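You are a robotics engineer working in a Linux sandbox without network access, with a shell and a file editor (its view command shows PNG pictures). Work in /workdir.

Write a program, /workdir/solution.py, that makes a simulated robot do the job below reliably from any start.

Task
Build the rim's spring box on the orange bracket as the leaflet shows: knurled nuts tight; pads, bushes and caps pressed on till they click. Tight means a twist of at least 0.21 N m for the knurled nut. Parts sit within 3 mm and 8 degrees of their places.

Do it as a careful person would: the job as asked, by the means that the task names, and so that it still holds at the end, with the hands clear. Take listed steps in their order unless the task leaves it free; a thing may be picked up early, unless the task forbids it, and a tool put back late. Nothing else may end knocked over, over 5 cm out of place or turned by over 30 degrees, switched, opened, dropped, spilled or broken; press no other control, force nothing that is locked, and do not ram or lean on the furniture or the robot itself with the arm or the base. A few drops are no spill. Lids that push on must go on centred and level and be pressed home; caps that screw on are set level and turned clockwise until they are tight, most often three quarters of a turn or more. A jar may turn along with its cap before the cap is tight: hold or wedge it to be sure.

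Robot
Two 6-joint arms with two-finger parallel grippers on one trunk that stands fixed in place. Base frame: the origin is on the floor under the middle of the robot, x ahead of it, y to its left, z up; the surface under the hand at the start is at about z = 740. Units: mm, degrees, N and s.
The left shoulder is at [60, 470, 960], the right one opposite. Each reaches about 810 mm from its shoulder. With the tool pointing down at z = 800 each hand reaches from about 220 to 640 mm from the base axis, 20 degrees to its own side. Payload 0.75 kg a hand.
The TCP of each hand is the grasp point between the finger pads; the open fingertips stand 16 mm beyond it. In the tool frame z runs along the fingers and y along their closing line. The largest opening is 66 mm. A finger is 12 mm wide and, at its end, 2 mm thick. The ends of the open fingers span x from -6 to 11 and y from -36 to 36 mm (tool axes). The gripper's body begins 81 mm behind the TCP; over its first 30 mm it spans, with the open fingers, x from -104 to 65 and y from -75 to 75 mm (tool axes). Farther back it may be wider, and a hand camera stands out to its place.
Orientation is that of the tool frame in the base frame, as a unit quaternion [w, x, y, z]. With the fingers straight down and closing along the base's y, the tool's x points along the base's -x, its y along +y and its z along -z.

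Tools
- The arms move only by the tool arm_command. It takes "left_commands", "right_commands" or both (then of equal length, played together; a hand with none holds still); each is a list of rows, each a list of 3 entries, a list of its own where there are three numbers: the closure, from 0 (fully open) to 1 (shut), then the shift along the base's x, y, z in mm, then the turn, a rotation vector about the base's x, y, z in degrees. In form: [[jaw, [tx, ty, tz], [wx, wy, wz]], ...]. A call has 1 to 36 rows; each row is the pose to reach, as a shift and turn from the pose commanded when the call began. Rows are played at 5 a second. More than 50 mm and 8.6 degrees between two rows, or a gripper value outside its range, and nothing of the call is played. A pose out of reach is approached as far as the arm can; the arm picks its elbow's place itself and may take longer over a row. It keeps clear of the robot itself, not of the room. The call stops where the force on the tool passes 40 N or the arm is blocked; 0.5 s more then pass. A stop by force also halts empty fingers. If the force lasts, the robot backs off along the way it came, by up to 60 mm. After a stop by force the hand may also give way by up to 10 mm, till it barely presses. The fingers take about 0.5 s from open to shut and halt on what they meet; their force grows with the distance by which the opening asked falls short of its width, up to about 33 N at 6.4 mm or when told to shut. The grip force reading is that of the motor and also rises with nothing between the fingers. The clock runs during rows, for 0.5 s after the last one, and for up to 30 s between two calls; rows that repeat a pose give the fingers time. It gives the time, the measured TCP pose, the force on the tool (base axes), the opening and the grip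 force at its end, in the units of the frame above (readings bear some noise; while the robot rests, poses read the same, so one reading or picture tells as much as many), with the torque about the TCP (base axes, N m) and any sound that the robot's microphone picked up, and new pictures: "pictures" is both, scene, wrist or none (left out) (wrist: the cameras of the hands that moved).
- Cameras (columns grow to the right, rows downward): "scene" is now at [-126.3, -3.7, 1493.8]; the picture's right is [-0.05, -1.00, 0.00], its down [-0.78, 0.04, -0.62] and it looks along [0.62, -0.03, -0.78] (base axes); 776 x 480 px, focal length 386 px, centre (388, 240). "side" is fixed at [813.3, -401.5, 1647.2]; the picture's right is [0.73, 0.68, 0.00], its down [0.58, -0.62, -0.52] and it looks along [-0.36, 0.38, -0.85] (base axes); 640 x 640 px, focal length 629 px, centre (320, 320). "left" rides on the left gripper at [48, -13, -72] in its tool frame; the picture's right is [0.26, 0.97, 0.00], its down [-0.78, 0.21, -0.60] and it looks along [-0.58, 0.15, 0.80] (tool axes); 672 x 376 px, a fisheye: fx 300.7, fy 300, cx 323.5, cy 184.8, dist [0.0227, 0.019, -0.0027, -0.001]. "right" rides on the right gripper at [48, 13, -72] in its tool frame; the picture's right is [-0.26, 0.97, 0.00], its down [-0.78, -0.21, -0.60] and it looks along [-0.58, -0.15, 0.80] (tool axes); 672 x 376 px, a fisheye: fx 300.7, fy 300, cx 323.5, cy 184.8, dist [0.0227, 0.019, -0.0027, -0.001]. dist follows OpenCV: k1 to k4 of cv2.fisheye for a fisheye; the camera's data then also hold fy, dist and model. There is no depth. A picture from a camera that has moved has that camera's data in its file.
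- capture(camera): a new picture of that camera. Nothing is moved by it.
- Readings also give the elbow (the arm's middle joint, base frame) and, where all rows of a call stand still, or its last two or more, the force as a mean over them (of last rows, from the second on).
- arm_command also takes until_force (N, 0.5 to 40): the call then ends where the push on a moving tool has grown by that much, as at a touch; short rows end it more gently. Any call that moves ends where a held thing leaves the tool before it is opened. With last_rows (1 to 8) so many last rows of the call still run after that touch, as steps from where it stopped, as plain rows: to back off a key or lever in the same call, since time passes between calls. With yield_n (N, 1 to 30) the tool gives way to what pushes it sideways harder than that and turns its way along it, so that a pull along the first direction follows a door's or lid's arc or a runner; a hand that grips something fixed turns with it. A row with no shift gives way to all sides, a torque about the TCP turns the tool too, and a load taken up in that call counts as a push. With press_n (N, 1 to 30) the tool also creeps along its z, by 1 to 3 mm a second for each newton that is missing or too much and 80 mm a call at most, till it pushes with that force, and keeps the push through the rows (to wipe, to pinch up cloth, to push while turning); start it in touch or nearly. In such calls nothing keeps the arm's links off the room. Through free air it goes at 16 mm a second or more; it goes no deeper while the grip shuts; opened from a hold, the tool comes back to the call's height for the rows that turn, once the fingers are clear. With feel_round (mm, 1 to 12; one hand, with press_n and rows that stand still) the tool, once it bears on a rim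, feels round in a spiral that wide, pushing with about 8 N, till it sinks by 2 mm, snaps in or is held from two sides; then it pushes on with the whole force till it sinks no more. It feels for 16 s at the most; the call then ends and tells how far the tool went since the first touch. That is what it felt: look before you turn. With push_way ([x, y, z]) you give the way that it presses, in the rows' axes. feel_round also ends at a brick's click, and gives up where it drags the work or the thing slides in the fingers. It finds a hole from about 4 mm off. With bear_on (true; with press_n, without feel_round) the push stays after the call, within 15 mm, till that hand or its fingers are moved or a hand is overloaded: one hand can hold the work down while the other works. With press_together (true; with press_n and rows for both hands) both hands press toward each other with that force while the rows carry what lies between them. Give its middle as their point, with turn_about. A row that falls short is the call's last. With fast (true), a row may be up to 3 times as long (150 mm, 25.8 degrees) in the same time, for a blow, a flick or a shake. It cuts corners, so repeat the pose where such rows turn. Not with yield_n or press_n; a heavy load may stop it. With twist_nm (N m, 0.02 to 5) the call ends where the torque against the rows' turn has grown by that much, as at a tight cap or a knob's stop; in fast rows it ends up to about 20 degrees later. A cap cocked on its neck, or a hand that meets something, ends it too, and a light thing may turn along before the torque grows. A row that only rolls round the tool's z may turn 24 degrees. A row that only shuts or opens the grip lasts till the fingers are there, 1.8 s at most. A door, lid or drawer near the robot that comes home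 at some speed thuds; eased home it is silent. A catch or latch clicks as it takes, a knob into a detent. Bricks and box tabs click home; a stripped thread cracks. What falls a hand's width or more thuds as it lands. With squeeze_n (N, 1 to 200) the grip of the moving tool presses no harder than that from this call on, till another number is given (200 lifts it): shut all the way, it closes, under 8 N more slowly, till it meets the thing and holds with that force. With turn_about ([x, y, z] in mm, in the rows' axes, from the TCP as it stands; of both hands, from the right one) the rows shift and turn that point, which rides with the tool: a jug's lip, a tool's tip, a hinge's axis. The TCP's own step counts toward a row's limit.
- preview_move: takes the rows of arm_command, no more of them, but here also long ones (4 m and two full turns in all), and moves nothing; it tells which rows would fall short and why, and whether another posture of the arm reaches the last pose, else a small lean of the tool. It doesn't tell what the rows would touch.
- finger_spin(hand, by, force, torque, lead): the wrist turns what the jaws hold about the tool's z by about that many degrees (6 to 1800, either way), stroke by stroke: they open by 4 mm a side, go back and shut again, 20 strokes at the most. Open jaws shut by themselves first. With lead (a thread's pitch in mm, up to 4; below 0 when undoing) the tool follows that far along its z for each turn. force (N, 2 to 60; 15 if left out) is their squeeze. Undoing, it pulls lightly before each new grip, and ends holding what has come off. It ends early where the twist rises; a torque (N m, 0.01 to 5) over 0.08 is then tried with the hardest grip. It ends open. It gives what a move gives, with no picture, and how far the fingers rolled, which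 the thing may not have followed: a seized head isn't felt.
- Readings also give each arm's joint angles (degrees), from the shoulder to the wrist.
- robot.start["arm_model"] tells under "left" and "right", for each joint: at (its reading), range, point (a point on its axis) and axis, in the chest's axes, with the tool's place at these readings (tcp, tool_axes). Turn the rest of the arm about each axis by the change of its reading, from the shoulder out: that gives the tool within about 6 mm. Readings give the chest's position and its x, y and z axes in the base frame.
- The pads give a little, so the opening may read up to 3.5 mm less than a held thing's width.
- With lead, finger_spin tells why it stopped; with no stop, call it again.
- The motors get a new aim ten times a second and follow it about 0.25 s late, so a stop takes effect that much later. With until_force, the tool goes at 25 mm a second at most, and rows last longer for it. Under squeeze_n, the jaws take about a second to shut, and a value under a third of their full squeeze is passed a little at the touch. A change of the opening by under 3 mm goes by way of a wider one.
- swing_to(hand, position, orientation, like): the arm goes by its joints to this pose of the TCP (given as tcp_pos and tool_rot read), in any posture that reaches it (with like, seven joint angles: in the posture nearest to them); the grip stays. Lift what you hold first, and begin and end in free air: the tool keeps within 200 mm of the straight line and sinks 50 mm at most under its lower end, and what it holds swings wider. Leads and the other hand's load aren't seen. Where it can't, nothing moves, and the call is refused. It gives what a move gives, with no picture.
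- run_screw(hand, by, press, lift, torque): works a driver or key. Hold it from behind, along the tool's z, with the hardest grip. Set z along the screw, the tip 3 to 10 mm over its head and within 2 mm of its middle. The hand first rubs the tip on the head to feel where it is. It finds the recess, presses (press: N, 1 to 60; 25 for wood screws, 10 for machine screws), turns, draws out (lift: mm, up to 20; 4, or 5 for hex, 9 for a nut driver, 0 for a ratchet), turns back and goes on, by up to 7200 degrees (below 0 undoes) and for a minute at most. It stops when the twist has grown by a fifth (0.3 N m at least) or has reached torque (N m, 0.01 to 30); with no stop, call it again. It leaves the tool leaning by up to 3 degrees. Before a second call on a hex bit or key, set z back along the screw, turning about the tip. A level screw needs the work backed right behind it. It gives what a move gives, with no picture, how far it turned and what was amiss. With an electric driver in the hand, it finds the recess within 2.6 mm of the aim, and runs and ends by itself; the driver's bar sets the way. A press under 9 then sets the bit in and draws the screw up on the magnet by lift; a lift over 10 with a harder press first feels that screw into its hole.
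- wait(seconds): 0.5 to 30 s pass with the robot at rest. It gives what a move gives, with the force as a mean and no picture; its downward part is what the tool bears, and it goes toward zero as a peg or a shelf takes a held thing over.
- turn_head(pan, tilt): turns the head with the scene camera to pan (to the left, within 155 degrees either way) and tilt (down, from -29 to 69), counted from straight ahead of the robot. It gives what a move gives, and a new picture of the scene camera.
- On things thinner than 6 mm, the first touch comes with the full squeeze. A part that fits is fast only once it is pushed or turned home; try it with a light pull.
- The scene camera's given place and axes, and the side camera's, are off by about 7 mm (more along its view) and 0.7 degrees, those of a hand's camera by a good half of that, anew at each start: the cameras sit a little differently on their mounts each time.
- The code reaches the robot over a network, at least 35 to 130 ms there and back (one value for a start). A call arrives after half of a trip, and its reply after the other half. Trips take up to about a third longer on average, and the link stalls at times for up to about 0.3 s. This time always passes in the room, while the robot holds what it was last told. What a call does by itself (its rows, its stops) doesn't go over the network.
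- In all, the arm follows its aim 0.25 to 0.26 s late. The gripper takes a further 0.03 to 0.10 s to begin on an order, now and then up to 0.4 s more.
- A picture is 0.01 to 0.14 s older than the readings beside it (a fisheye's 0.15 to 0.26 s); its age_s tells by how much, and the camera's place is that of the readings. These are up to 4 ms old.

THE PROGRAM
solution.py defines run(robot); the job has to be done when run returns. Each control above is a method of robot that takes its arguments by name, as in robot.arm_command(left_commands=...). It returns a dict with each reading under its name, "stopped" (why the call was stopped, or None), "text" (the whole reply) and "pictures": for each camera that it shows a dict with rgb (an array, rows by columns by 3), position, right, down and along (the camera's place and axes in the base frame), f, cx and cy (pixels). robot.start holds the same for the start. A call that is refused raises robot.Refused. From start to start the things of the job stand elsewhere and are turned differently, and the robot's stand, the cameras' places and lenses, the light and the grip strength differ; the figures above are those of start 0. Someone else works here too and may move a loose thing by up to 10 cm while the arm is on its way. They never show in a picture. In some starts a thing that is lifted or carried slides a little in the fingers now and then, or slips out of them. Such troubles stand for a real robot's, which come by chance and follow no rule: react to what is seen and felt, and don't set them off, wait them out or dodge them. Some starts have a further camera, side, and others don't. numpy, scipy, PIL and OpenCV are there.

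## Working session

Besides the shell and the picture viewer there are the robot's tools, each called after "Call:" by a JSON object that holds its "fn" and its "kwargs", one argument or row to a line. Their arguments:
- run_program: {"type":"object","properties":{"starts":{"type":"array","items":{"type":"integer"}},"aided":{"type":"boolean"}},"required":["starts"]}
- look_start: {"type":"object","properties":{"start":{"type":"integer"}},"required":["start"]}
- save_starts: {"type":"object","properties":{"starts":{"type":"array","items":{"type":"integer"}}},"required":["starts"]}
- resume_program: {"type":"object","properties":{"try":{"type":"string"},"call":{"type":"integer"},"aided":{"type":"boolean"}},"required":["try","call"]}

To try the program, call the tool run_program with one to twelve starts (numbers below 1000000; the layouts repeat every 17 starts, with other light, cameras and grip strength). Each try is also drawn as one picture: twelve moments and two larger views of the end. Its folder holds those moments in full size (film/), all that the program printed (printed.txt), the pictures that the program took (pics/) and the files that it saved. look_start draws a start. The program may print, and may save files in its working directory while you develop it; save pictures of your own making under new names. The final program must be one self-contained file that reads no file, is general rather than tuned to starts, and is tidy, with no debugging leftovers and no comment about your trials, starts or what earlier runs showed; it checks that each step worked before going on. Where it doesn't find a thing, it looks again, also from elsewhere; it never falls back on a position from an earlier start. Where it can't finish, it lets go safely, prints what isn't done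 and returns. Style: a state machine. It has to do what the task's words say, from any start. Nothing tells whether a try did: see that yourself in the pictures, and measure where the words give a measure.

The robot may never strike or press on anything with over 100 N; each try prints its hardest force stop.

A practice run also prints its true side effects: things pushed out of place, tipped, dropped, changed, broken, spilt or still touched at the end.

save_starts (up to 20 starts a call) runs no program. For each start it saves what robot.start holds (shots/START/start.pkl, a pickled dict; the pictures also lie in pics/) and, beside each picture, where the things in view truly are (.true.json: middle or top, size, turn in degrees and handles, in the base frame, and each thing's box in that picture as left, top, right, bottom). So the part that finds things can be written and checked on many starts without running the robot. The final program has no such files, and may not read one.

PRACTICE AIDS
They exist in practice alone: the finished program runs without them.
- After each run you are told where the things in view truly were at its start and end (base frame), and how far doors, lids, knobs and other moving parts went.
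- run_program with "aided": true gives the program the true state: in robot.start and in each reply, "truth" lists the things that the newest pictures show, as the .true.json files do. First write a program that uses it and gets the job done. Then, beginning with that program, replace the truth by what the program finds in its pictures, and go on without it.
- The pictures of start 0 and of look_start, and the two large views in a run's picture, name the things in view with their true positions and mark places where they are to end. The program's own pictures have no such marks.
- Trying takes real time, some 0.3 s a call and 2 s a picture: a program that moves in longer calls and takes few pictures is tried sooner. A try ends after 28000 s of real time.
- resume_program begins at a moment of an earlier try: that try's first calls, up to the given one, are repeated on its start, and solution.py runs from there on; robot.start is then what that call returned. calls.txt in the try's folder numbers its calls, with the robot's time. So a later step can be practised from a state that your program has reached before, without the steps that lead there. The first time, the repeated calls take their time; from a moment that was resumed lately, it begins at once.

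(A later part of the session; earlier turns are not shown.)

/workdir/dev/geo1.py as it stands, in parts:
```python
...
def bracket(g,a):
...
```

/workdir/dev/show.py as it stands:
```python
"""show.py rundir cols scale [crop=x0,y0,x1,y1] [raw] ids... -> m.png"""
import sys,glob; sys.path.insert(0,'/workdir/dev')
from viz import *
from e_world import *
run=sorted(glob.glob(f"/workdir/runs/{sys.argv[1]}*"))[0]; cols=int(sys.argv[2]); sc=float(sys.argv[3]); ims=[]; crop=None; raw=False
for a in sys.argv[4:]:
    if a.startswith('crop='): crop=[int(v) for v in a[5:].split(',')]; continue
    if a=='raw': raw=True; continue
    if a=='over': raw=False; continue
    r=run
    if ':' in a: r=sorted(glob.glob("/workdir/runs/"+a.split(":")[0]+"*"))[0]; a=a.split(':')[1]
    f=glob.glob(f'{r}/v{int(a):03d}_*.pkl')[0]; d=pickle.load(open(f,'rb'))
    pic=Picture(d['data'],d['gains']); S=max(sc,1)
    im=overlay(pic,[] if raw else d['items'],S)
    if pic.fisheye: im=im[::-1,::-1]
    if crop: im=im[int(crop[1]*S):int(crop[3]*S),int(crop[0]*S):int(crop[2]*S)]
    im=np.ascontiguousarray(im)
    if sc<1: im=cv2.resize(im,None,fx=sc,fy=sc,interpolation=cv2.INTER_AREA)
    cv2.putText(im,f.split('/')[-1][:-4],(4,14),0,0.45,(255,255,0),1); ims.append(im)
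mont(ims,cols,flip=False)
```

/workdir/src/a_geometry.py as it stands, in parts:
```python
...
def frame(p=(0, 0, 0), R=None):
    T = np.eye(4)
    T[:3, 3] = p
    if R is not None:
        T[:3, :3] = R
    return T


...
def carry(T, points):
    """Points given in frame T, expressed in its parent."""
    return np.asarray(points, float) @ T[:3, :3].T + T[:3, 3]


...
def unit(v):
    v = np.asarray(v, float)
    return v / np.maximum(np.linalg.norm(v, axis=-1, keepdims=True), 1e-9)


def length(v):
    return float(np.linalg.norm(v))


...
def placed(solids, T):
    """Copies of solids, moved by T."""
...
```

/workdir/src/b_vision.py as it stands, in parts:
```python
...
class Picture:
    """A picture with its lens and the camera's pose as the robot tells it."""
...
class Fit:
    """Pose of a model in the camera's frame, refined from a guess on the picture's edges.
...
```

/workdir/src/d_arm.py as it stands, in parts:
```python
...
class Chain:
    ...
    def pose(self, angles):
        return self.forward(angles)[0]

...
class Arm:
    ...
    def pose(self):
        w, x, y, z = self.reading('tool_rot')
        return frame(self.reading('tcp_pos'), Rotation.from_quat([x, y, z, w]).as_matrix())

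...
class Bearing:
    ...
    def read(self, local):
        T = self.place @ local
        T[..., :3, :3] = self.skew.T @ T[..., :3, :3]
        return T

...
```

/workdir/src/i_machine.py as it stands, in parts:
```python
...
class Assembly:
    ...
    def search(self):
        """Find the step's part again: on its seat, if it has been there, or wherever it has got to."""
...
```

```bash
cd /workdir; ./L 044_start11 "CKPT 5 " " play| settle|  part " | head -120
```

```text
209 CKPT 5 call 209
209 ==== FETCH pin
212 sight bracket [-6. -7.1 -1. -0.6 2.6 0.1] share 0.91 468 v103_bracket
214 sight bracket [3.7 1.3 2.2 0.4 -0.8 -0.8] share 0.97 440 v104_bracket
216 sight rack [-3.2 12. -7.2 2.1 1.7 -0.3] share 0.87 414 v105_rack
216 hold pin tool [-23.5 -23.5 87.8] 10.0
218 sight rack [0.9 -4.2 -0.4 -0.5 0. -1.] share 0.75 253 v106_rack
218 part [0. -0.2 0. 0. 0. -0.] share 0.98 cover 1.0 239 v107_part
220 sight rack [0. 0.1 0. -0.1 -0. -0.1] share 0.92 249 v108_rack
220 part [-0. -0.3 0.1 0.1 0. -0.] share 0.98 cover 0.99 249 v109_part
224 gap 8.6 29.2
224 off [-0.2 -1.3 -0.7]
225 part [-0.1 -0.2 -0.8 -0. -0.2 -0.2] share 0.81 cover 0.9 215 v110_part
225 in hand pin [-0.1 -0.2 -0.8 -0. -0.2 -0.2] 0.81
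226 ==== FIT pin
226 place [-0.2 0.2 89.8] 2.0
228 sight bracket [0.6 -1.2 -1.9 0.3 -0. 0.5] share 0.97 113 v111_bracket
228 part [2.4 0. -2.1 0. 0.2 0.1] share 0.88 cover 0.84 224 v112_part
228 in hand pin [2.3 0. -2.1 0. 0.2 0.1] 0.88
230 sight bracket [0.3 1. 0.6 -0. 0. -0.2] share 0.93 42 v113_bracket
230 part [0.2 0. -0.1 0. -0. 0.] share 0.85 cover 0.82 218 v114_part
230 in hand pin [0.2 0. -0.1 0. -0. 0.] 0.85
230 line up 1.7 13.7 [-0.1 0.3 0.1]
232 sight bracket [-0.2 0.4 -0. -0.1 0. -0.1] share 0.91 39 v115_bracket
232 part [0.1 0. -0.1 0. -0. 0.] share 0.78 cover 0.8 199 v116_part
232 in hand pin [0.1 0. -0.1 0. -0. 0.] 0.78
232 line up 0.4 7.8 [-0.2 -0.1 -0.2]
233 feed -47.5 [0.9 0.4 -46.6] [0.1 -0.3 0.2] [-3.4, -4.8, 1.0]
233 ==== FIX pin
234 feed -31.1 [0.4 -0. -30.7] [-0.2 0.1 -0.] [-3.6, -5.9, 1.1]
235 feed -15.5 [0.9 0.7 -16.2] [-0.1 -0.1 -0.1] [-3.0, -5.8, 0.0]
236 feed 0.0 [0.7 0.4 -0.1] [-0.2 -0.1 -0.1] [-4.8, -7.0, 4.3]
237 sight bracket [-1.7 -1.6 0.9 -0.3 0.1 -0.1] share 0.81 192 v117_bracket
237 part [0. 0.1 -0.3 0. -0.2 0.1] share 0.52 cover 0.45 134 v118_part
237 part [0. 0.1 -0.3 0. -0.2 0.1] share 0.52 cover 0.45 134 v119_part
237 part [-0.1 -0.1 -4. -0. 0.3 -0.2] share 0.52 cover 0.46 134 v120_part
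237 in hand pin [0.1 0.1 -0.3 0. -0.2 0.1] 0.52
240 ==== SECURE pin
242 sight bracket [3.9 5.1 5.1 1.2 -0.6 -0.2] share 0.93 563 v121_bracket
247 sight bracket [-0.5 1.3 0.2 0.4 -0.1 -0.1] share 0.89 134 v122_bracket
247 push pin [-48.1 -132.8 30.6] [-2.6, -3.4, 1.8] TRUE [270.0,-70.0,771.0]T88
249 sight bracket [-0.9 -0.4 0.2 -0. 0.1 0.3] share 0.97 186 v123_bracket
249 push pin [-47.9 -114.4 28.8] [-3.4, -4.2, 1.9] TRUE [269.0,-52.0,772.0]T89
251 sight bracket [0. -0.8 -0.2 -0.2 0.2 0.1] share 0.99 222 v124_bracket
251 push pin [-50.6 -95.3 28.] [-3.8, -3.2, 1.9] TRUE [268.0,-34.0,771.0]T90
253 sight bracket [-0.7 -0.5 -0.8 -0.3 0.2 0.] share 0.97 261 v125_bracket
253 push pin [-50.9 -76.7 28.1] [-3.2, -4.6, 2.3] TRUE [268.0,-15.0,771.0]T90
255 sight bracket [-0.1 -0.2 -0.1 -0.1 -0. 0.1] share 0.97 266 v126_bracket
255 push pin [-51. -66.6 25.4] [-3.5, -9.5, 2.2] TRUE [267.0,-5.0,771.0]T90
257 sight bracket [0. -0.1 0.1 -0. -0. -0.] share 0.98 270 v127_bracket
257 push pin [-49.8 -66.5 25.9] [-3.0, -10.3, 1.6] TRUE [267.0,-5.0,771.0]T90
259 sight bracket [-0.2 1. -0.3 -0. 0. -0.3] share 0.98 270 v128_bracket
259 push pin [-48.9 -66.5 26.6] [-3.0, -9.1, 1.1] TRUE [267.0,-4.0,771.0]T90
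262 ==== CHECK pin
264 sight bracket [-1.1 1. -0.1 0.2 0.2 0.3] share 0.92 516 v129_bracket
264 part [-0.1 0.1 -1.4 -0.1 -0. 0.] share 0.67 cover 0.53 51 v130_part
264 INSPECT pin [-0.1 0.1 -1.4 -0.1 -0. 0.] 0.67 0.53 TRUE [267.0,-4.0,771.0]T90
264 ==== NEXT pin cap
264 CKPT 6 call 264
264 ==== FETCH pin cap
267 sight rack [-0.8 -9.7 5.5 -1.2 -0.7 -1.3] share 0.83 269 v131_rack
267 part [-0.3 -0.1 -0. 0.2 -0. -0.5] share 0.86 cover 0.85 61 v132_part
269 sight rack [-0.6 0.7 -1.1 -0. 0.1 -0.1] share 0.83 259 v133_rack
269 part [-0. -0. 0. 0.5 0. -0.] share 0.9 cover 0.88 63 v134_part
274 gap 16.2 29.4
274 off [2. -0.5 -1.2]
275 sight rack [-0.6 2.4 -0.2 -0.1 0.1 -0.1] share 0.87 222 v135_rack
275 off [2.6 2. -1.1]
275 part [-1.1 -0.1 -0.2 -0. 0. -0.] share 0.52 cover 0.59 39 v136_part
275 part [-1.1 -0.1 -0.2 -0. 0. -0.] share 0.51 cover 0.59 38 v137_part
275 in hand pin cap [-1.1 -0.1 -0.2 -0. 0. -0.] 0.52
279 laid [-1.3 -2.6 3.2 -0.5 0.9 -0.] [-5.5, -6.8, 9.2]
284 sight bracket [1. -0.7 -0.4 -0.3 -0.2 -0.4] share 0.94 545 v138_bracket
287 sight bracket [0.1 -0.8 0.2 0.1 0.1 0.] share 0.97 270 v139_bracket
287 push pin [-49.8 -66.6 27.7] [-4.0, -7.7, 1.7] TRUE [267.0,-4.0,771.0]T90
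289 sight bracket [-0.1 0.2 -0.4 -0.1 -0.1 -0.] share 0.97 270 v140_bracket
289 push pin [-49. -66.6 28.] [-2.3, -9.4, 2.2] TRUE [267.0,-4.0,771.0]T90
291 sight bracket [-0.1 1.1 -0. -0.1 -0. -0.3] share 0.98 277 v141_bracket
291 push pin [-46.2 -66.6 29.2] [-1.9, -8.2, 2.7] TRUE [267.0,-2.0,771.0]T90
293 sight bracket [-6.7 3.2 -2.4 0.5 1.2 -1.7] share 0.83 509 v142_bracket
293 hold pin cap tool [-19.6 -22.4 -55.7] 32.0
295 part [-1.2 -2.8 -2.5 0. 0. -0.4] share 0.99 cover 1.0 89 v143_part
297 part [-0. -0.4 0. 0. 0. 0.2] share 0.99 cover 1.0 89 v144_part
304 gap 17.0 28.9
304 off [0.9 0.1 1.4]
305 off [0.9 0.1 1.4]
305 part [-0.6 0.2 -0.2 -0. -0. -0.] share 0.71 cover 0.94 56 v145_part
305 part [-0.6 0.2 -0.2 -0. -0. -0.] share 0.7 cover 0.94 55 v146_part
305 in hand pin cap [-0.6 0.2 -0.2 -0. -0. -0.] 0.71
306 ==== FIT pin cap
306 place [-30.9 -12.5 -84.8] 24.0
308 sight bracket [0.3 4.1 -3.1 0.4 0.2 -0.2] share 0.74 230 v147_bracket
308 part [1.5 -0. -2. 0. -0.3 0.] share 0.9 cover 0.98 75 v148_part
308 in hand pin cap [1.6 -0. -2. 0. -0.3 0.] 0.9
311 sight bracket [0.3 -0.1 0.6 0.1 -0.1 0.] share 0.85 225 v149_bracket
311 part [-0.4 -0. 0. 0. 0. 0.] share 0.88 cover 0.97 72 v150_part
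311 in hand pin cap [-0.4 -0. 0. 0. 0. 0.] 0.88
311 line up 0.4 9.8 [-0.2 0. 0.5]
312 feed 7.5 [0.2 1.9 7.] [-0.1 -0. -0.2] [-2.4, 2.5, 2.6]
312 ==== FIX pin cap
313 push 3 -1.1 [0.9 1.6 4.6] [-0.6 -0.1 -0.5] [0.2, -1.1, 0.6]
315 push 3 3.3 [1.7 1.4 2.6] [-0.1 -0.3 -0.4] [-1.6, 3.3, 0.1]
317 push 3 3.2 [1.7 1.4 1.4] [0.1 -0.5 -0.5] [-2.0, 3.2, -1.4]
319 push 3 7.1 [2.2 2.2 2.] [-0.2 -0.6 -0.7] [-2.1, 7.1, -2.4]
321 SAID heard: snap
321 push 3 7.7 [2.3 2.6 1.6] [-0.4 -0.6 -0.9] [-1.8, 7.7, -4.6]
324 ==== SECURE pin cap
325 sight bracket [1. 5.3 0.1 0.1 0. -1.9] share 0.96 280 v151_bracket
327 sight bracket [0.1 0.2 0.2 -0. 0. 0.] share 0.95 273 v152_bracket
327 push pin [-38.9 -66.5 33.6] [-0.2, -2.9, -0.7] TRUE [268.0,5.0,771.0]T90
329 sight bracket [-0.5 0.2 -0.1 -0.1 -0.1 0.1] share 0.94 274 v153_bracket
329 push pin [-39.1 -64.8 34.1] [0.3, 1.1, -0.7] TRUE [268.0,5.0,771.0]T90
329 TROUBLE the pin does not go home
329 ==== RECOVER pin cap
329 CKPT trouble329 call 329
337 ==== SEARCH pin cap
340 sight bracket [4. -2.1 4.1 -1. -0.2 -1.8] share 0.89 493 v156_bracket
340 part [0.5 -0.3 -5.4 0.2 0.3 0.] share 1.0 cover 0.99 87 v157_part
340 INSPECT pin cap [0.5 -0.3 -0.9 0.2 0.3 0.] 1.0 0.99 TRUE [269.0,70.0,771.0]T90
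340 ==== SECURE pin cap
```

```bash
cd /workdir; for s in 3 8 9; do echo "--- $s"; ./L 044_start$s "CKPT 6 " " play| settle|  part |[0-9] part| off |in hand" | sed -n '/laid/,/TROUBLE/p' | head -48 | grep -v "sight bracket \[-\?0\.[0-9]* -\?0\.[0-9]* "; done
```

```text
--- 3
347 laid [-0.6 -3.5 0.9 -0.4 0.5 0.1] [-1.7, -0.5, 5.7]
356 push pin [-49.8 -66.7 28.] [-3.7, -6.1, 1.3] TRUE [263.0,-12.0,771.0]T90
358 push pin [-49.5 -66.6 28.3] [-2.3, -7.9, 1.3] TRUE [263.0,-12.0,771.0]T90
360 sight bracket [-0.1 1.8 -0.5 0. 0.1 -0.5] share 0.95 229 v165_bracket
360 push pin [-47.6 -66.7 29.4] [-2.8, -9.7, 2.9] TRUE [263.0,-10.0,771.0]T90
362 sight bracket [-1.7 5.6 -2.3 0.7 0.7 -0.9] share 0.87 525 v166_bracket
362 hold pin cap tool [-19.7 -22.4 -56.3] 32.0
372 gap 17.0 23.6
374 ==== FIT pin cap
374 place [-30.8 -12.5 -84.9] 24.0
376 sight bracket [-0.2 1.5 -1.2 0.1 0.1 -0.4] share 0.88 275 v170_bracket
378 line up 1.1 9.7 [-0.1 0.1 0.3]
385 line up 0.2 6.8 [-0.2 -0.2 0.5]
386 feed 7.5 [-0.4 2. 8.6] [-0. -0. 0.] [-2.2, 3.9, 1.3]
386 ==== FIX pin cap
387 push 3 3.3 [0.3 3.1 7.8] [0.1 0. -0.] [-1.8, 3.3, 0.8]
389 push 3 7.3 [0.4 3.5 7.5] [0.1 0. -0.2] [-1.8, 7.3, 0.6]
391 push 3 11.4 [0.7 4.1 7.3] [-0.1 -0.1 -0.4] [-1.9, 11.4, 0.9]
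393 push 3 13.4 [0.6 5. 7.4] [0.5 0.1 -0.2] [-3.5, 13.4, 0.0]
395 push 3 15.9 [1.1 5.9 7.] [-0.2 -0.1 -0.8] [-4.1, 15.9, 1.4]
397 push 3 4.4 [8. 3.3 -8.] [-0. -1.6 -1.] [-2.8, 4.4, -0.4]
399 push 3 5.7 [8.3 3.7 -8.] [0.1 -1.6 -1.] [-2.0, 5.7, -0.7]
401 push 3 9.0 [8.9 4.1 -8.] [0.1 -1.8 -1.] [-1.4, 9.0, -0.2]
403 push 3 11.0 [9.1 4.3 -8.2] [0.4 -1.8 -0.9] [-2.7, 11.0, -0.6]
405 push 3 14.3 [9.3 4.4 -8.] [0.4 -1.7 -0.8] [-4.4, 14.3, -1.2]
407 push 3 18.7 [9.3 4.4 -8.1] [-0. -1.8 -1.1] [-4.4, 18.7, -0.8]
409 push 3 22.0 [9.5 4.9 -8.1] [-0. -1.9 -1.3] [-5.4, 22.0, -0.2]
410 TROUBLE the pin cap does not click
452 laid [0.8 1.7 2. 0.4 0.4 0.4] [-4.5, 4.5, 6.8]
461 ==== SEARCH pin cap
465 survey bracket [318.1 -3.6] -0.7 0.84 0.84
465 survey right tray [402.8 -225.] 19.0 0.67 0.85
465 survey left tray [461.2 238.4] 27.4 0.8 0.78
465 survey rack [603.4 -288.7] 16.9 0.77 0.74
465 HUNT pin cap [505. 0. 9.] [(0.64, [500.0, 5.0, 0.0])] v186_head
467 sight right tray [2.7 -7. 4.1 0.3 0.2 0.6] share 0.83 120 v187_right_tray
467 LOOK FOR pin cap [500. 5. 0.] 125 [(np.float64(1.15), 'table', [504.0, 8.0, 8.0], [0.9, -0.5, 0.0])] TRUE [501.0,0.0,749.0]T90 v188_hunt
469 sight right tray [0.1 1.1 0.2 -0. -0.2 0.2] share 0.77 79 v189_right_tray
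469 LOOK FOR pin cap [503.6 8.2 7.8] 64.25 [(np.float64(1.03), 'table', [502.0, 8.0, 7.0], [-0.0, -0.0, 1.0])] TRUE [501.0,0.0,749.0]T90 v190_hunt
469 ==== NEXT pin cap
469 CKPT 6 call 469
469 ==== FETCH pin cap
471 sight bracket [-4.3 2.8 0.8 0.3 -0.9 0.1] share 0.85 470 v191_bracket
--- 8
308 laid [0.6 -3.7 -3.7 -1.1 1. -0.1] [0.5, 1.0, 5.7]
316 push pin [-49.9 -66.7 28.7] [-1.8, -5.8, 1.1] TRUE [266.0,-8.0,771.0]T90
318 push pin [-48.9 -66.6 28.] [-2.7, -11.0, 1.5] TRUE [266.0,-8.0,771.0]T90
320 sight bracket [0.2 1.1 -0.2 -0.1 -0. -0.3] share 0.96 261 v151_bracket
320 push pin [-48.2 -66.6 28.8] [-2.4, -8.4, 2.1] TRUE [266.0,-7.0,771.0]T90
322 sight bracket [18.3 19.1 -0.4 2. -1.6 1.3] share 0.81 448 v152_bracket
322 hold pin cap tool [-19.8 -22.3 -56.7] 32.0
330 gap 16.7 27.1
332 ==== FIT pin cap
332 place [-30.9 -12.6 -84.8] 24.0
334 sight bracket [-0.9 -1.7 1. 0.1 0.1 -0.] share 0.8 254 v157_bracket
336 line up 0.1 9.0 [0.1 -0.1 0.]
337 feed 7.5 [0. 1.4 7.7] [-0.1 -0.1 -0.1] [-3.7, 4.9, 1.7]
337 ==== FIX pin cap
338 push 3 6.1 [-0.5 1.8 7.4] [-0.2 0.2 -0.2] [-3.8, 5.9, 1.5]
340 push 3 8.0 [0.6 3.6 7.3] [-0.3 -0.1 -0.5] [-2.2, 7.9, 1.4]
342 push 3 12.3 [0.7 4.2 7.2] [-0. 0. -0.4] [-3.7, 12.1, 1.6]
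344 push 3 15.9 [1.5 5.1 7.2] [-0.4 -0.2 -0.6] [-3.8, 15.7, 2.1]
346 push 3 16.6 [2.2 6.7 6.5] [-0.4 -0.2 -0.6] [-1.7, 16.5, 1.6]
348 push 3 19.0 [2.5 8.5 6.7] [0.3 -0.4 -0.6] [-3.2, 18.9, 0.7]
350 push 3 7.3 [7.6 3.1 -7.3] [0.2 -1.6 -0.9] [-3.0, 7.2, -2.2]
352 push 3 10.5 [8. 3.4 -7.1] [-0.1 -1.6 -0.9] [-2.0, 10.4, -2.5]
354 push 3 13.0 [8.2 3.3 -7.2] [-0.3 -1.6 -1.] [-4.0, 12.8, -1.6]
356 push 3 17.3 [8.8 3.6 -7.] [-0.5 -1.6 -1.1] [-4.1, 17.1, -0.1]
358 push 3 20.2 [8.9 4. -7.] [-0.6 -1.8 -1.1] [-4.4, 20.0, 0.1]
360 push 3 23.3 [9.4 4.8 -7.] [-0.5 -1.7 -1.2] [-7.2, 23.0, -0.9]
361 TROUBLE the pin cap does not click
402 laid [-5. 2.4 -2.3 0.9 0.8 0.1] [-1.4, 2.3, 1.7]
411 ==== SEARCH pin cap
415 survey bracket [323.6 -1.3] -2.6 0.84 0.85
415 survey right tray [525.6 -216.4] -0.3 0.71 0.93
415 survey left tray [482.7 272.6] -16.0 0.84 0.7
415 survey rack [686.2 -228.] 9.1 0.77 0.97
415 HUNT pin cap [505. 0. 9.] [(0.61, [495.0, -5.0, 0.0])] v171_head
417 sight failed bracket 0.975 39 v172_lost_bracket
417 LOOK FOR pin cap [495. -5. 0.] 125 [(np.float64(1.17), 'table', [484.0, 0.0, 9.0], [0.9, -0.5, 0.0])] TRUE [495.0,-10.0,749.0]T90 v173_hunt
420 sight bracket [-1.9 -0.9 2.5 -0.4 -0.7 1.2] share 0.89 77 v174_bracket
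420 LOOK FOR pin cap [484.2 0.1 8.5] 64.25 [(np.float64(1.07), 'table', [496.0, -1.0, 8.0], [-0.0, -0.0, 1.0])] TRUE [495.0,-10.0,749.0]T90 v175_hunt
420 ==== NEXT pin cap
420 CKPT 6 call 420
420 ==== SURVEY pin cap
423 survey bracket [323.6 -1.3] -2.6 0.84 0.85
423 survey right tray [525.6 -216.4] -0.3 0.7 0.94
423 survey left tray [482.8 272.8] -16.0 0.84 0.72
--- 9
315 laid [-2.4 -3.6 -2.7 -1. 0.9 -0.3] [-3.2, -2.7, 4.1]
320 sight bracket [15.7 -0.5 1. 0.6 -3.2 0.7] share 0.88 501 v154_bracket
322 sight bracket [-16.8 4.7 -1.7 0.7 2.4 2.6] share 0.94 576 v155_bracket
326 push pin [-49. -66.6 30.5] [-1.5, -5.1, 1.7] TRUE [257.0,-7.0,771.0]T90
328 push pin [-47. -66.4 29.5] [-0.7, -6.2, 2.0] TRUE [257.0,-7.0,771.0]T90
330 push pin [-46.2 -66.4 29.9] [-1.0, -6.2, 1.1] TRUE [257.0,-7.0,771.0]T90
332 sight bracket [-3.6 4.7 -1.6 0.4 0.7 -0.] share 0.92 487 v159_bracket
334 sight bracket [21.4 8.1 2.2 1.4 -1.6 2.5] share 0.83 477 v160_bracket
334 hold pin cap tool [-20. -22.2 -57.6] 33.0
341 gap 16.8 33.1
343 ==== FIT pin cap
343 place [-26.5 -17.3 -86.5] 25.0
345 sight bracket [-0. -1.2 -0.1 0.1 -0.1 0.1] share 0.87 271 v164_bracket
347 line up 2.0 6.1 [0.7 -0.6 -0.1]
355 line up 0.3 8.7 [-0.5 0.6 -0.1]
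356 feed 7.5 [-1.1 1.4 9.3] [0.2 0.1 -0.2] [-1.1, 4.0, 3.0]
356 ==== FIX pin cap
357 push 3 6.1 [-0.4 2.6 7.6] [0.6 0.3 -0.4] [-2.7, 6.0, 1.7]
359 push 3 8.1 [-0.1 4.7 7.3] [0.2 0.1 -0.7] [-1.7, 8.0, 2.1]
361 push 3 12.0 [0.3 5.7 7.4] [0. -0.1 -0.8] [-1.5, 12.0, 1.6]
363 push 3 16.2 [0.5 6.7 7.3] [0.2 0.1 -0.8] [-4.2, 16.0, 0.6]
365 push 3 1.8 [5.3 2.2 -4.3] [0.1 -1.3 -0.8] [0.0, 1.8, -1.6]
367 push 3 2.9 [7.7 3.1 -7.] [0.3 -1.5 -1.] [-1.8, 2.8, 0.0]
369 push 3 7.9 [7.8 3.8 -7.] [0.3 -1.6 -1.] [-3.7, 7.8, -0.6]
371 push 3 9.7 [8.4 5.1 -6.8] [-0.1 -1.5 -1.1] [-1.7, 9.6, 0.6]
373 push 3 10.9 [8.8 5.6 -6.7] [0.4 -1.6 -1.] [-2.1, 10.8, -0.8]
375 push 3 15.8 [9.3 6.4 -6.8] [0.4 -1.6 -1.] [-5.2, 15.6, -1.3]
377 push 3 17.8 [9.8 7. -6.9] [-0. -1.7 -1.3] [-4.1, 17.7, -0.8]
379 push 3 22.8 [10.3 8.3 -6.7] [-0.3 -1.8 -1.4] [-5.1, 22.6, 0.5]
380 TROUBLE the pin cap does not click
422 laid [-7.9 5.9 -4.7 2.2 1.4 -1.7] [-4.4, 4.7, 4.5]
431 ==== SEARCH pin cap
435 survey bracket [314.9 -8.6] -1.9 0.85 0.8
435 survey right tray [530.3 -224.2] -3.0 0.69 0.93
435 survey left tray [466.6 280.4] 0.5 0.83 0.83
435 survey rack [684.4 -236.2] -10.0 0.75 0.97
435 HUNT pin cap [505. 0. 9.] [(0.61, [490.0, 10.0, 0.0])] v180_head
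437 sight bracket [1.3 -10.5 1.5 -0.7 0.6 -0.6] share 0.52 63 v181_bracket
437 LOOK FOR pin cap [490. 10. 0.] 125 [(np.float64(1.15), 'table', [490.0, 12.0, 8.0], [0.8, -0.5, 0.0])] TRUE [480.0,3.0,749.0]T90 v182_hunt
439 sight failed bracket 0.3076923076923077 20 v183_lost_bracket
439 LOOK FOR pin cap [490.5 12.4 7.8] 64.25 [(np.float64(1.1), 'table', [490.0, 14.0, 7.0], [0.8, -0.5, 0.0])] TRUE [480.0,3.0,749.0]T90 v184_hunt
441 sight failed bracket 0.46296296296296297 25 v185_lost_bracket
441 LOOK FOR pin cap [489.8 13.9 7.] 64.25 [(np.float64(1.06), 'table', [490.0, 14.0, 7.0], [0.8, -0.5, 0.0])] TRUE [480.0,3.0,749.0]T90 v186_hunt
```

```bash
cd /workdir; for s in 11 8; do echo "--- $s"; W=200 ./L 044_start$s "==== FIT pin cap" " part |[0-9] part| off |in hand" | sed -n '1,/push 3/p' ; done; grep -h -A1 "line up" runs/044*/log.txt | grep -c . ; for s in 0 2 3 4 5 6 7 8 9 10 11; do grep -E "feed 7.5|feed -47.5" runs/044_start$s/log.txt | cut -c1-70 | tr '\n' ' '; echo; done
```

```text
--- 11
306 ==== FIT pin cap
306 place [-30.9 -12.5 -84.8] 24.0
307 play 19 cmd [50.6 26.1 115.8 50.5 32.7 -79.8] q [50.8 24.5 115.9 50.3 33.3 -79.2] sag [-0.2 -0.2 -0.3 0.9 0.1 -1.] 370 [-0.3, 0.5, 2.0]
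308 sight bracket [0.3 4.1 -3.1 0.4 0.2 -0.2] share 0.74 230 v147_bracket
308 settle [-1.1 -1.3 25.] 25.0 -1.3 tilt 1.6
309 play 12 cmd [51. 29.9 114. 50.9 31.5 -81.3] q [50.9 28.6 114.6 50.8 31.4 -80.7] sag [-0.1 0.6 -0.6 0. -0.4 -0.5] 376 [-2.9, 3.3, 1.5]
309 settle [2.9 -0.9 -0.2] 2.9 -0.9 tilt 0.3
310 play 3 cmd [50.9 29. 114.3 51.1 32.2 -81.2] q [50.9 28.5 114.6 50.5 32.2 -80.4] sag [-0. 0.5 -0.3 0.2 -0.2 -0.6] 376 [0.8, 0.1, -1.9]
310 settle [0.1 -0. 0.2] 0.2 -0.0 tilt 0.4
311 sight bracket [0.3 -0.1 0.6 0.1 -0.1 0.] share 0.85 225 v149_bracket
311 line up 0.4 9.8 [-0.2 0. 0.5]
312 play 6 cmd [52.5 31. 111.4 49.1 31.4 -78.] q [52.3 29.7 112. 48.8 31.8 -77.4] sag [-0. 0.5 -0.3 0.3 -0.2 -0.7] 387 [-2.4, 2.5, 2.6]
312 feed 7.5 [0.2 1.9 7.] [-0.1 -0. -0.2] [-2.4, 2.5, 2.6]
312 ==== FIX pin cap
313 play 4 cmd [52.7 30.9 111.2 49.4 31.3 -78.] q [52.5 29.8 111.6 48.8 31.8 -77.6] sag [-0. 0.5 -0.3 0.3 -0.2 -0.7] 388 [0.2, -1.1, 0.6]
313 push 3 -1.1 [0.9 1.6 4.6] [-0.6 -0.1 -0.5] [0.2, -1.1, 0.6]
--- 8
332 ==== FIT pin cap
332 place [-30.9 -12.6 -84.8] 24.0
333 play 22 cmd [47.9 25.9 116.7 54.5 32.2 -80.1] q [48. 24.3 116.9 54.4 32.6 -79.6] sag [-0.2 -0.4 -0.1 1.1 -0.2 -0.9] 366 [0.3, -0.9, 1.5]
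334 sight bracket [-0.9 -1.7 1. 0.1 0.1 -0.] share 0.8 254 v157_bracket
334 settle [1. 6.4 20.9] 20.9 6.4 tilt 1.5
335 play 11 cmd [49.1 29.7 113.7 54.3 31.5 -80.5] q [49. 28.3 114.8 54.7 31.5 -80.3] sag [0. 0.6 -0.8 -0.1 -0.2 -0.3] 375 [-3.8, 4.8, 2.7]
335 settle [0.2 -0.6 -0.5] 0.5 -0.6 tilt 0.1
336 sight bracket [-0.1 -0. -0.4 0. 0. -0.1] share 0.78 216 v159_bracket
336 line up 0.1 9.0 [0.1 -0.1 0.]
337 play 6 cmd [50.4 31. 111. 52.7 31.7 -77.5] q [50.1 29.6 112.1 53.3 31.8 -77.8] sag [0. 0.5 -0.6 -0.2 -0.3 -0.3] 386 [-3.7, 4.9, 1.7]
337 feed 7.5 [0. 1.4 7.7] [-0.1 -0.1 -0.1] [-3.7, 4.9, 1.7]
337 ==== FIX pin cap
338 play 4 cmd [50.5 30.9 110.7 52.9 31.7 -77.5] q [50.2 29.8 111.8 52.5 31.8 -77.2] sag [0. 0.5 -0.6 -0.2 -0.3 -0.3] 387 [-3.8, 5.9, 1.5]
338 push 3 6.1 [-0.5 1.8 7.4] [-0.2 0.2 -0.2] [-3.8, 5.9, 1.5]
632
[ 502.2 #277] feed -47.5 [  0.1   0.7 -49.1] [ 0.  -0.1 -0.3] [-2.5, - [ 638.4 #353] feed 7.5 [-0.4  0.1  6.6] [-0.1 -0.  -0.2] [-2.4, 4.7, 3 
[ 474.2 #265] feed -47.5 [  0.2   0.1 -46.9] [ 0.2  0.1 -0.1] [-2.8, - [ 605.3 #340] feed 7.5 [-0.7  2.2  8.4] [ 0.  -0.1 -0.2] [-2.6, 3.1, 2 
[ 566.6 #305] feed -47.5 [  0.1   0.  -45.9] [ 0.3 -0.2  0.2] [-3.9, - [ 707.4 #386] feed 7.5 [-0.4  2.   8.6] [-0. -0.  0.] [-2.2, 3.9, 1.3] [ 759.4 #423] feed 7.5 [1.  2.1 7. ] [-0.3 -0.2 -0.3] [-3.5, 3.7, 2.3] [1360.0 #695] feed 7.5 [-0.2  0.1  6.2] [-0.4  0.1 -0. ] [-2.8, 4.9, 1 
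[ 518.2 #271] feed -47.5 [ -0.3  -1.1 -49.8] [ 0.   0.1 -0.1] [-1.8, - [ 655.1 #345] feed 7.5 [-0.1  1.   8.5] [-0.   0.2 -0.3] [-2.7, 2.9, 2 
[ 469.0 #259] feed -47.5 [ -0.9  -2.2 -47.8] [-0.5  0.2  0. ] [-2.4, - [ 714.2 #384] feed 7.5 [-0.6  1.2  7.4] [ 0.  -0.3  0. ] [-3.8, 3.4, 1 
[ 521.1 #276] feed -47.5 [ -0.4   1.9 -48.4] [0.6 0.2 0.1] [-2.3, -3.1 [ 657.8 #354] feed 7.5 [-1.2  2.5  8.8] [ 0.1  0.5 -0.2] [-1.3, 3.4, 2 
[ 480.6 #276] feed -47.5 [  0.2  -0.6 -47.9] [ 0.3  0.1 -0.1] [-2.7, - [ 615.8 #354] feed 7.5 [-1.3 -0.9  7.5] [-0.2  0.3 -0. ] [-2.9, 4.2, 1 
[ 514.2 #264] feed -47.5 [  1.   -2.7 -49.6] [ 0.2  0.  -0.2] [-1.2, - [ 652.0 #337] feed 7.5 [0.  1.4 7.7] [-0.1 -0.1 -0.1] [-3.7, 4.9, 1.7] [ 704.1 #373] feed 7.5 [1.3 1.3 6.9] [-0.4  0.  -0.3] [-2.9, 3.5, 2.4] [1469.5 #706] feed 7.5 [-0.9 -1.   9.8] [-0.2  0.   0.2] [-3.2, 4.8, 2 [1522.3 #743] feed 7.5 [0.4 0.5 8. ] [-0.2  0.   0. ] [-3.2, 3.7, 2.0] 
[ 494.1 #270] feed -47.5 [ -0.5  -0.5 -47.8] [ 0.4  0.1 -0.1] [-2.6, - [ 674.4 #356] feed 7.5 [-1.1  1.4  9.3] [ 0.2  0.1 -0.2] [-1.1, 4.0, 3 [ 726.1 #391] feed 7.5 [-0.2  0.7  7.4] [-0.1 -0.2 -0.1] [-2.5, 4.5, 2 [1088.7 #544] feed 7.5 [-2.   0.9  9.4] [-0.1  0.4  0.4] [-3.3, 6.7, 2 [1139.0 #579] feed 7.5 [-0.2  3.  10.1] [ 0.2  0.4 -0.2] [-3.7, 4.4, 1 [1338.6 #671] feed 7.5 [-1.   2.5  9.2] [-0.   0.3  0.1] [-3.2, 5.3, 1 [1389.5 #706] feed 7.5 [1.3 1.8 9.1] [-0.4  0.1  0. ] [-2.0, 3.9, 2.9] [1776.8 #869] feed 7.5 [-1.9  1.7  9.4] [-0.3  0.2  0.1] [-4.7, 10.4,  
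[ 499.9 #272] feed -47.5 [  0.  -0. -47.] [ 0.2  0.3 -0.2] [-2.5, -5.0 [ 633.5 #348] feed 7.5 [-1.1  1.4  6.7] [-0.  -0.2 -0.1] [-1.2, 2.8, 2 
[ 416.2 #233] feed -47.5 [  0.9   0.4 -46.6] [ 0.1 -0.3  0.2] [-3.4, - [ 557.7 #312] feed 7.5 [0.2 1.9 7. ] [-0.1 -0.  -0.2] [-2.4, 2.5, 2.6] 
```

```bash
cd /workdir; grep -E "v1(5[7-9]|6[0-9]|70)_" runs/044_start8/log.txt | cut -c1-130; python3 dev/show.py 044_start8 3 2.4 crop=220,100,440,300 raw 159 161 163 over 159 160 163
```

```text
[ 645.9 #334]   sight bracket [-0.9 -1.7  1.   0.1  0.1 -0. ] share 0.8 254 v157_bracket
[ 645.9 #334]   part [ 1.6 -0.  -2.   0.  -0.2  0. ] share 0.86 cover 0.9 68 v158_part
[ 649.5 #336]   sight bracket [-0.1 -0.  -0.4  0.   0.  -0.1] share 0.78 216 v159_bracket
[ 649.5 #336]   part [-0.2 -0.   0.  -0.   0.  -0. ] share 0.92 cover 0.97 72 v160_part
[ 691.5 #365]   sight bracket [ 2.8 14.7  0.2 -0.2  0.  -4.5] share 0.86 273 v162_bracket
[ 691.5 #365]   part [ 0.4  0.   0.1 -0.   0.8 -0. ] share 0.95 cover 0.96 75 v163_part
[ 696.7 #368]   sight bracket [ 1.4  0.9 -0.2  0.2 -0.1 -0. ] share 0.85 242 v164_bracket
[ 696.7 #368]   part [-0.2 -0.   0.1 -0.   0.  -0. ] share 0.92 cover 0.96 73 v165_part
[ 701.9 #372]   sight bracket [-0.4 -0.  -0.1  0.1 -0.1  0. ] share 0.81 263 v166_bracket
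[ 701.9 #372]   part [-0.1 -0.   0.1 -0.   0.  -0. ] share 0.91 cover 0.95 71 v167_part
```

View /workdir/m.png

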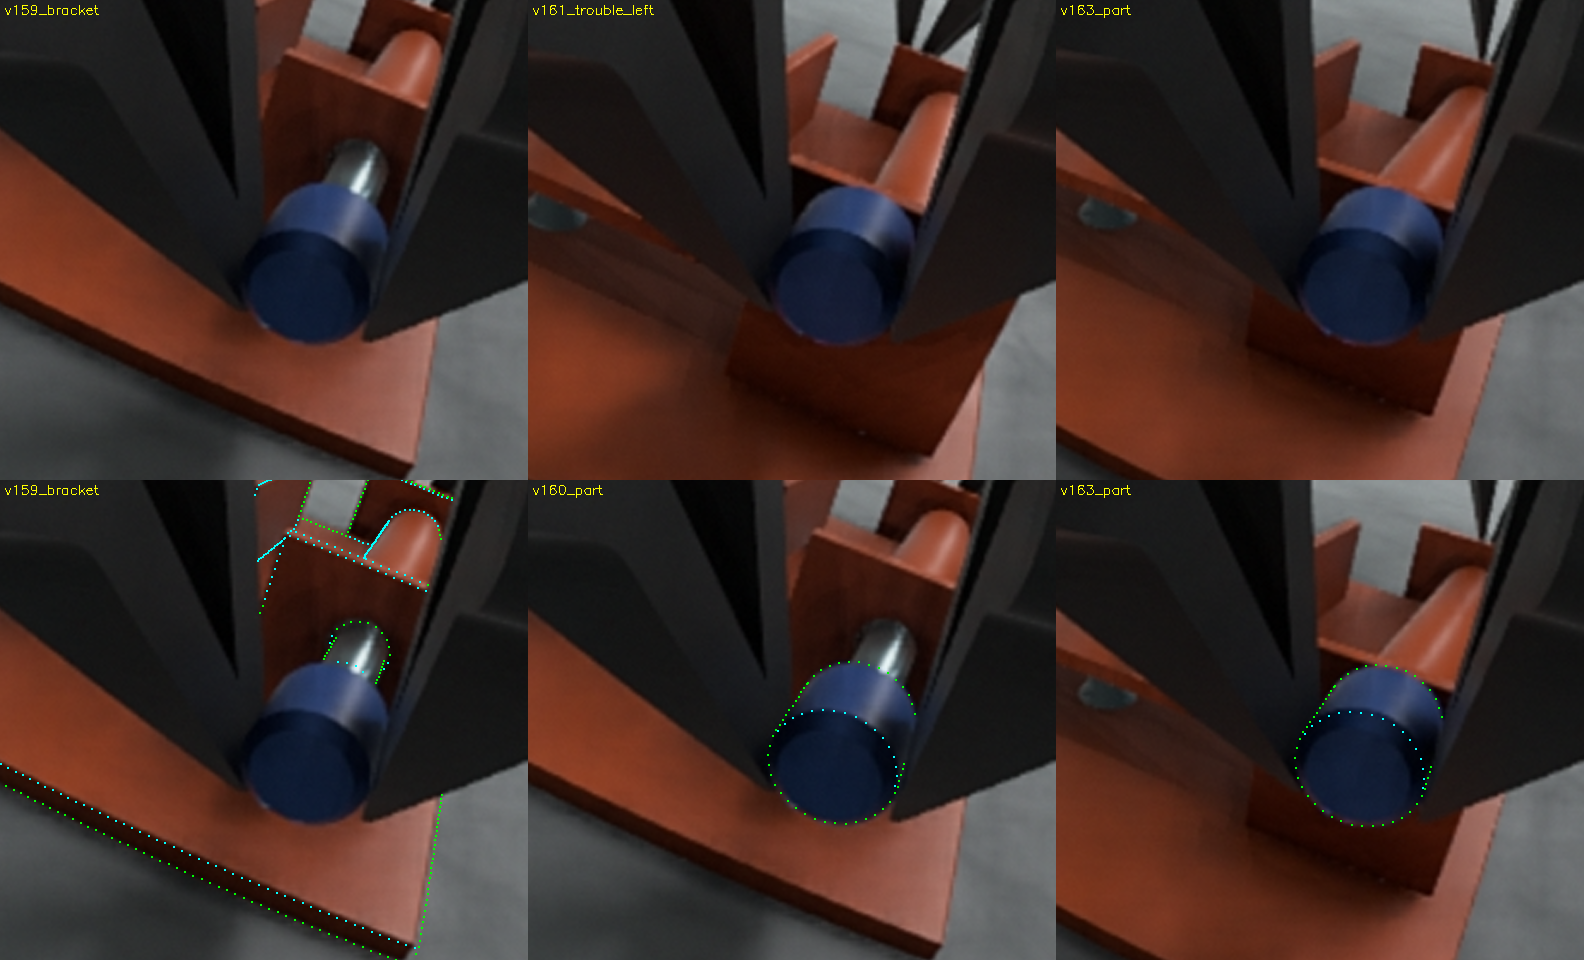

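```bash
cd /workdir; cat > dev/t_inhand.py <<'E'
import sys,glob,collections,re; sys.path.insert(0,'/workdir/dev')
from viz import *
from e_world import *
run=sys.argv[1]; want=sys.argv[2:]
res=collections.defaultdict(list)
def load(d,v): return pickle.load(open(f'{d}/{v}.pkl','rb'))
for d in sorted(glob.glob(f'/workdir/runs/{run}*')):
    L=open(d+'/log.txt').read().split('\n'); name=None; sight=None; parts=[]
    for l in L:
        m=re.search(r'==== \w+ (.*)',l)
        if m: name=m.group(1)
        m=re.search(r'sight bracket.*(v\d+_bracket)',l)
        if m: sight=m.group(1); parts=[]
        m=re.search(r'  part .*share ([\d.]+).*(v\d+_part)',l)
        if m: parts.append((float(m.group(1)),m.group(2)))
        if 'line up' in l and parts and name!='rocker' and (not want or name in want):
            b=load(d,sight); p=load(d,parts[0][1]); T=b['truth']
            if not T: continue
            if isinstance(T,dict): T=T['things']
            br=[t for t in T if t['name']=='rim bracket']; c=[t for t in T if t['name'].endswith(name)]
            if not br or not c: continue
            B=frame((*br[0]['centre'][:2],740),rot(z=br[0]['yaw']+90))
            loc=inv(b['items'][0][1])@p['items'][0][1]@inv(p['pivot'])
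            mid=carry(loc,KINDS[name].height/2*UP)
            tr=min((carry(inv(B),t['centre']) for t in c),key=lambda x:length(x-mid))
            eye=inv(b['items'][0][1])[:3,3]; los=unit(mid-eye)
            res[name].append((d.split('start')[-1],tr-mid,(tr-mid)@los,np.cross(los,tr-mid)))
for k,v in res.items():
    e=np.array([x[1] for x in v]); ok=np.linalg.norm(e,axis=1)<12
    print(k,len(v),'true-believed mean',e[ok].mean(0),'sd',e[ok].std(0),'along sight',np.mean([x[2] for x,o in zip(v,ok) if o]).round(2),np.std([x[2] for x,o in zip(v,ok) if o]).round(2))
    if want:
        for x in v: print('  ',x[0],x[1].round(1),round(x[2],1))
E
python3 dev/t_inhand.py 044; python3 dev/t_inhand.py 044 "pin cap" | cut -c1-40 | paste - - - 
```

```text
bush 47 true-believed mean [-0.46  0.09  1.16] sd [0.63 0.65 0.74] along sight -1.22 0.82
pad 41 true-believed mean [-0.23 -0.24  2.09] sd [0.53 0.56 0.56] along sight -1.48 0.71
pin 21 true-believed mean [-0.78  2.27  0.32] sd [1.89 1.41 0.84] along sight 0.77 1.27
pin cap 41 true-believed mean [-0.43  2.2   1.54] sd [0.82 1.22 0.34] along sight -2.72 1.04
cup 13 true-believed mean [-0.42  0.35  0.38] sd [0.35 0.42 0.52] along sight -0.44 0.6
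spring 12 true-believed mean [-0.9  -0.76  2.2 ] sd [0.41 1.07 0.42] along sight -2.55 0.49
keeper 6 true-believed mean [ 0.09 -0.29 -0.99] sd [0.78 0.52 2.06] along sight 0.79 1.51
washer 5 true-believed mean [-0.78 -0.2   0.58] sd [0.6  0.27 0.89] along sight -0.86 0.89
nut 2 true-believed mean [-0.1   1.05 -0.22] sd [0.01 0.07 0.3 ] along sight 0.6 0.23
pin cap 41 true-believed mean [-0.43  2.	   0 [-0.3  3.5  1.8] -3.9	   10 [-0.8  3.3  1.6] -3.7
   10 [-0.2  2.7  1.2] -2.9	   10 [-0.6  2.4  1.5] -2.8	   11 [0.8 2.6 1.3] -2.9
   2 [-1.6  2.8  1.1] -3.1	   2 [-1.5  3.1  1.4] -3.5	   3 [-0.1  3.8  0.9] -3.7
   3 [0.  2.7 1.9] -3.3	   3 [-0.7  3.4  1.8] -3.9	   3 [-0.4  3.2  1.7] -3.7
   3 [-0.4  2.2  1.2] -2.5	   4 [-1.3  2.9  2.2] -3.7	   4 [-1.6  2.8  1.7] -3.4
   5 [0.7 3.7 2. ] -4.1	   5 [1.3 3.  2. ] -3.5	   6 [-0.2  3.2  1.6] -3.5
   6 [-0.7  3.2  2. ] -3.8	   7 [-0.7  2.8  0.8] -2.8	   7 [-0.7  2.7  1.3] -3.0
   7 [-0.9  2.4  1.5] -2.9	   8 [-0.6  2.6  1.1] -2.8	   8 [0.5 3.1 1.2] -3.2
   8 [0.9 3.1 1.7] -3.5	   8 [1.2 1.2 1.1] -1.5	   8 [1.2 0.7 1.4] -1.3
   8 [-1.2  0.5  1.3] -1.1	   8 [-0.1  0.8  1.6] -1.5	   9 [0.2 2.6 2.1] -3.3
   9 [-0.   2.9  1.9] -3.5	   9 [-0.2  3.8  2. ] -4.2	   9 [-0.2  3.   1.8] -3.5
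   9 [-0.3  0.7  1.7] -1.6	   9 [-0.2  0.5  1.3] -1.1	   9 [-0.5  0.7  1.2] -1.3
   9 [-0.9  0.8  1.4] -1.5	   9 [-1.8  0.7  1.7] -1.7	   9 [-1.5 -0.4  1.2] -0.5
   9 [-1.6 -0.3  1.9] -0.9	   9 [-1.3  0.3  1.6] -1.3	   9 [-1.6  0.4  1.6] -1.4
```

```bash
cd /workdir; python3 - <<'E'
import json,glob
seen=set()
for f in glob.glob('shots/0/pics/*.true.json'):
    for t in json.load(open(f))['things']:
        if t['name'] not in seen: seen.add(t['name']); print(t['name'],t['centre'],t['size'])
E
cat > dev/t_scale.py <<'E'
import sys,glob,collections,re; sys.path.insert(0,'/workdir/dev')
from viz import *
from e_world import *
run=sys.argv[1]; want=sys.argv[2:]
res=collections.defaultdict(list)
def load(d,v): return pickle.load(open(f'{d}/{v}.pkl','rb'))
for d in sorted(glob.glob(f'/workdir/runs/{run}*')):
    L=open(d+'/log.txt').read().split('\n'); name=None
    for k,l in enumerate(L[:-2]):
        m=re.search(r'==== (\w+) (.*)',l)
        if m: state,name=m.groups()
        m=re.search(r'  part .*share ([\d.]+).*(v\d+_part)',l)
        if not m or name=='rocker' or (want and name not in want): continue
        kind='tray' if state=='FETCH' and re.search(r'sight (left tray|right tray|rack)',L[k-1]) else 'seat' if 'INSPECT' in L[k+1] else None
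        if not kind or len(res[name,kind])>=24 or float(m.group(1))<.55: continue
        p=load(d,m.group(2)); solids,pose,hid=p['items'][0]; pic=Picture(p['data'],p['gains'])
        K=KINDS[name]; solids=placed(K.solids if kind=='tray' else K.face,inv(p['pivot']))
        fit=Fit(pic,solids,pose,(15,15,15,.3,.3,.3),hid,reaches=(4,3,3),step=1.0)
        mid=carry(pose@inv(p['pivot']),K.height/2*UP); mid2=carry(fit.pose@inv(p['pivot']),K.height/2*UP)
        res[name,kind].append((100*(length(mid2)/length(mid)-1),fit.share,length(mid)))
for k,v in res.items():
    v=np.array(v)
    if len(v): print(k,len(v),'seems farther by %',np.median(v[:,0]).round(1),'sd',v[:,0].std().round(1),'share',v[:,1].mean().round(2),'dist',v[:,2].mean().round())
E
python3 dev/t_scale.py 044
```

```text
rim bracket [587.0, 13.0, 794.0] [184.0, 156.0, 108.0]
rocker plate [647.0, 245.0, 754.0] [96.0, 130.0, 28.0]
hinge pin [671.0, -267.0, 770.0] [18.0, 18.0, 136.0]
spring cup [471.0, 290.0, 757.0] [32.0, 32.0, 10.0]
coil spring [574.0, -196.0, 774.0] [26.0, 26.0, 45.0]
spring keeper [559.0, -295.0, 758.0] [28.0, 28.0, 13.0]
keeper washer [521.0, -188.0, 761.0] [24.0, 24.0, 2.0]
pin cap [670.0, -147.0, 770.0] [18.0, 18.0, 17.0]
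bump pad [447.0, 358.0, 760.0] [22.0, 22.0, 16.0]
mounting bush [402.0, 269.0, 759.0] [24.0, 24.0, 14.0]
knurled nut [507.0, -287.0, 758.0] [28.0, 28.0, 12.0]
thread cap [463.0, -230.0, 759.0] [16.0, 16.0, 15.0]
('bush', 'tray') 24 seems farther by % 0.1 sd 0.3 share 0.98 dist 131.0
('bush', 'seat') 24 seems farther by % 0.0 sd 0.2 share 0.94 dist 140.0
('pad', 'tray') 24 seems farther by % 0.2 sd 1.4 share 0.99 dist 133.0
('pad', 'seat') 23 seems farther by % -0.0 sd 0.5 share 0.97 dist 139.0
('pin', 'tray') 22 seems farther by % -1.5 sd 1.4 share 0.98 dist 127.0
('pin', 'seat') 13 seems farther by % 4.8 sd 2.6 share 0.91 dist 192.0
('pin cap', 'tray') 22 seems farther by % 0.2 sd 2.0 share 0.89 dist 128.0
('pin cap', 'seat') 24 seems farther by % -0.2 sd 0.2 share 0.96 dist 168.0
('cup', 'tray') 12 seems farther by % -0.3 sd 0.3 share 0.97 dist 130.0
('cup', 'seat') 6 seems farther by % -0.2 sd 0.2 share 0.73 dist 136.0
('spring', 'tray') 12 seems farther by % 0.1 sd 0.7 share 0.9 dist 131.0
('spring', 'seat') 5 seems farther by % -0.7 sd 0.5 share 0.86 dist 136.0
('keeper', 'tray') 9 seems farther by % 0.3 sd 0.5 share 0.71 dist 130.0
('keeper', 'seat') 4 seems farther by % -0.6 sd 0.5 share 0.85 dist 135.0
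('washer', 'tray') 8 seems farther by % 0.7 sd 0.3 share 1.0 dist 132.0
('washer', 'seat') 3 seems farther by % 0.4 sd 0.5 share 0.95 dist 133.0
('nut', 'tray') 2 seems farther by % 1.5 sd 0.3 share 0.96 dist 128.0
('nut', 'seat') 1 seems farther by % -1.6 sd 0.0 share 1.0 dist 168.0
```

```bash
cd /workdir; python3 - <<'E'
s=open('dev/t_inhand.py').read()
s=s.replace("            loc=inv(b['items'][0][1])@p['items'][0][1]@inv(p['pivot'])\n","""            solids,pose,hid=p['items'][0]
            if os.environ.get('FREE'):
                pic=Picture(p['data'],p['gains']); fit=Fit(pic,solids,pose,(8,8,8,.3,.3,.3),hid,reaches=(4,3,3,3),step=1.0); pose=fit.pose
            loc=inv(b['items'][0][1])@pose@inv(p['pivot'])
""").replace("import sys,","import os,sys,")
open('dev/t_inhand.py','w').write(s)
E
FREE=1 python3 dev/t_inhand.py 044; grep -E "v14[3-9]_|v150_" runs/044_start11/log.txt | cut -c1-120;  python3 dev/show.py 044_start11 2 3 crop=200,110,460,290 144 145 148 150
```

```text
bush 47 true-believed mean [-0.51  0.13  1.21] sd [1.26 0.71 1.31] along sight -1.3 1.73
pad 41 true-believed mean [ 0.35 -0.01  3.3 ] sd [0.6  0.67 0.84] along sight -2.82 0.99
pin 21 true-believed mean [-0.48  4.59 -1.39] sd [1.93 2.54 1.2 ] along sight 3.38 2.23
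pin cap 41 true-believed mean [-0.44  2.27  1.58] sd [0.81 1.25 0.41] along sight -2.8 1.11
cup 13 true-believed mean [-0.42  0.35  0.38] sd [0.35 0.42 0.53] along sight -0.44 0.6
spring 12 true-believed mean [-0.91 -0.85  2.29] sd [0.37 1.18 0.46] along sight -2.67 0.63
keeper 6 true-believed mean [ 0.07 -0.28 -0.82] sd [1.01 0.67 1.44] along sight 0.65 0.95
washer 5 true-believed mean [-0.8  -0.19  0.56] sd [0.59 0.27 0.59] along sight -0.84 0.55
nut 2 true-believed mean [-1.02 -0.08  1.55] sd [0.93 1.07 2.12] along sight -1.68 2.55
[ 525.3 #295]   part [-1.2 -2.8 -2.5  0.   0.  -0.4] share 0.99 cover 1.0 89 v143_part
[ 528.1 #297]   part [-0.  -0.4  0.   0.   0.   0.2] share 0.99 cover 1.0 89 v144_part
[ 543.2 #305]   part [-0.6  0.2 -0.2 -0.  -0.  -0. ] share 0.71 cover 0.94 56 v145_part
[ 543.2 #305]   part [-0.6  0.2 -0.2 -0.  -0.  -0. ] share 0.7 cover 0.94 55 v146_part
[ 550.3 #308]   sight bracket [ 0.3  4.1 -3.1  0.4  0.2 -0.2] share 0.74 230 v147_bracket
[ 550.3 #308]   part [ 1.5 -0.  -2.   0.  -0.3  0. ] share 0.9 cover 0.98 75 v148_part
[ 555.3 #311]   sight bracket [ 0.3 -0.1  0.6  0.1 -0.1  0. ] share 0.85 225 v149_bracket
[ 555.3 #311]   part [-0.4 -0.   0.   0.   0.   0. ] share 0.88 cover 0.97 72 v150_part
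```

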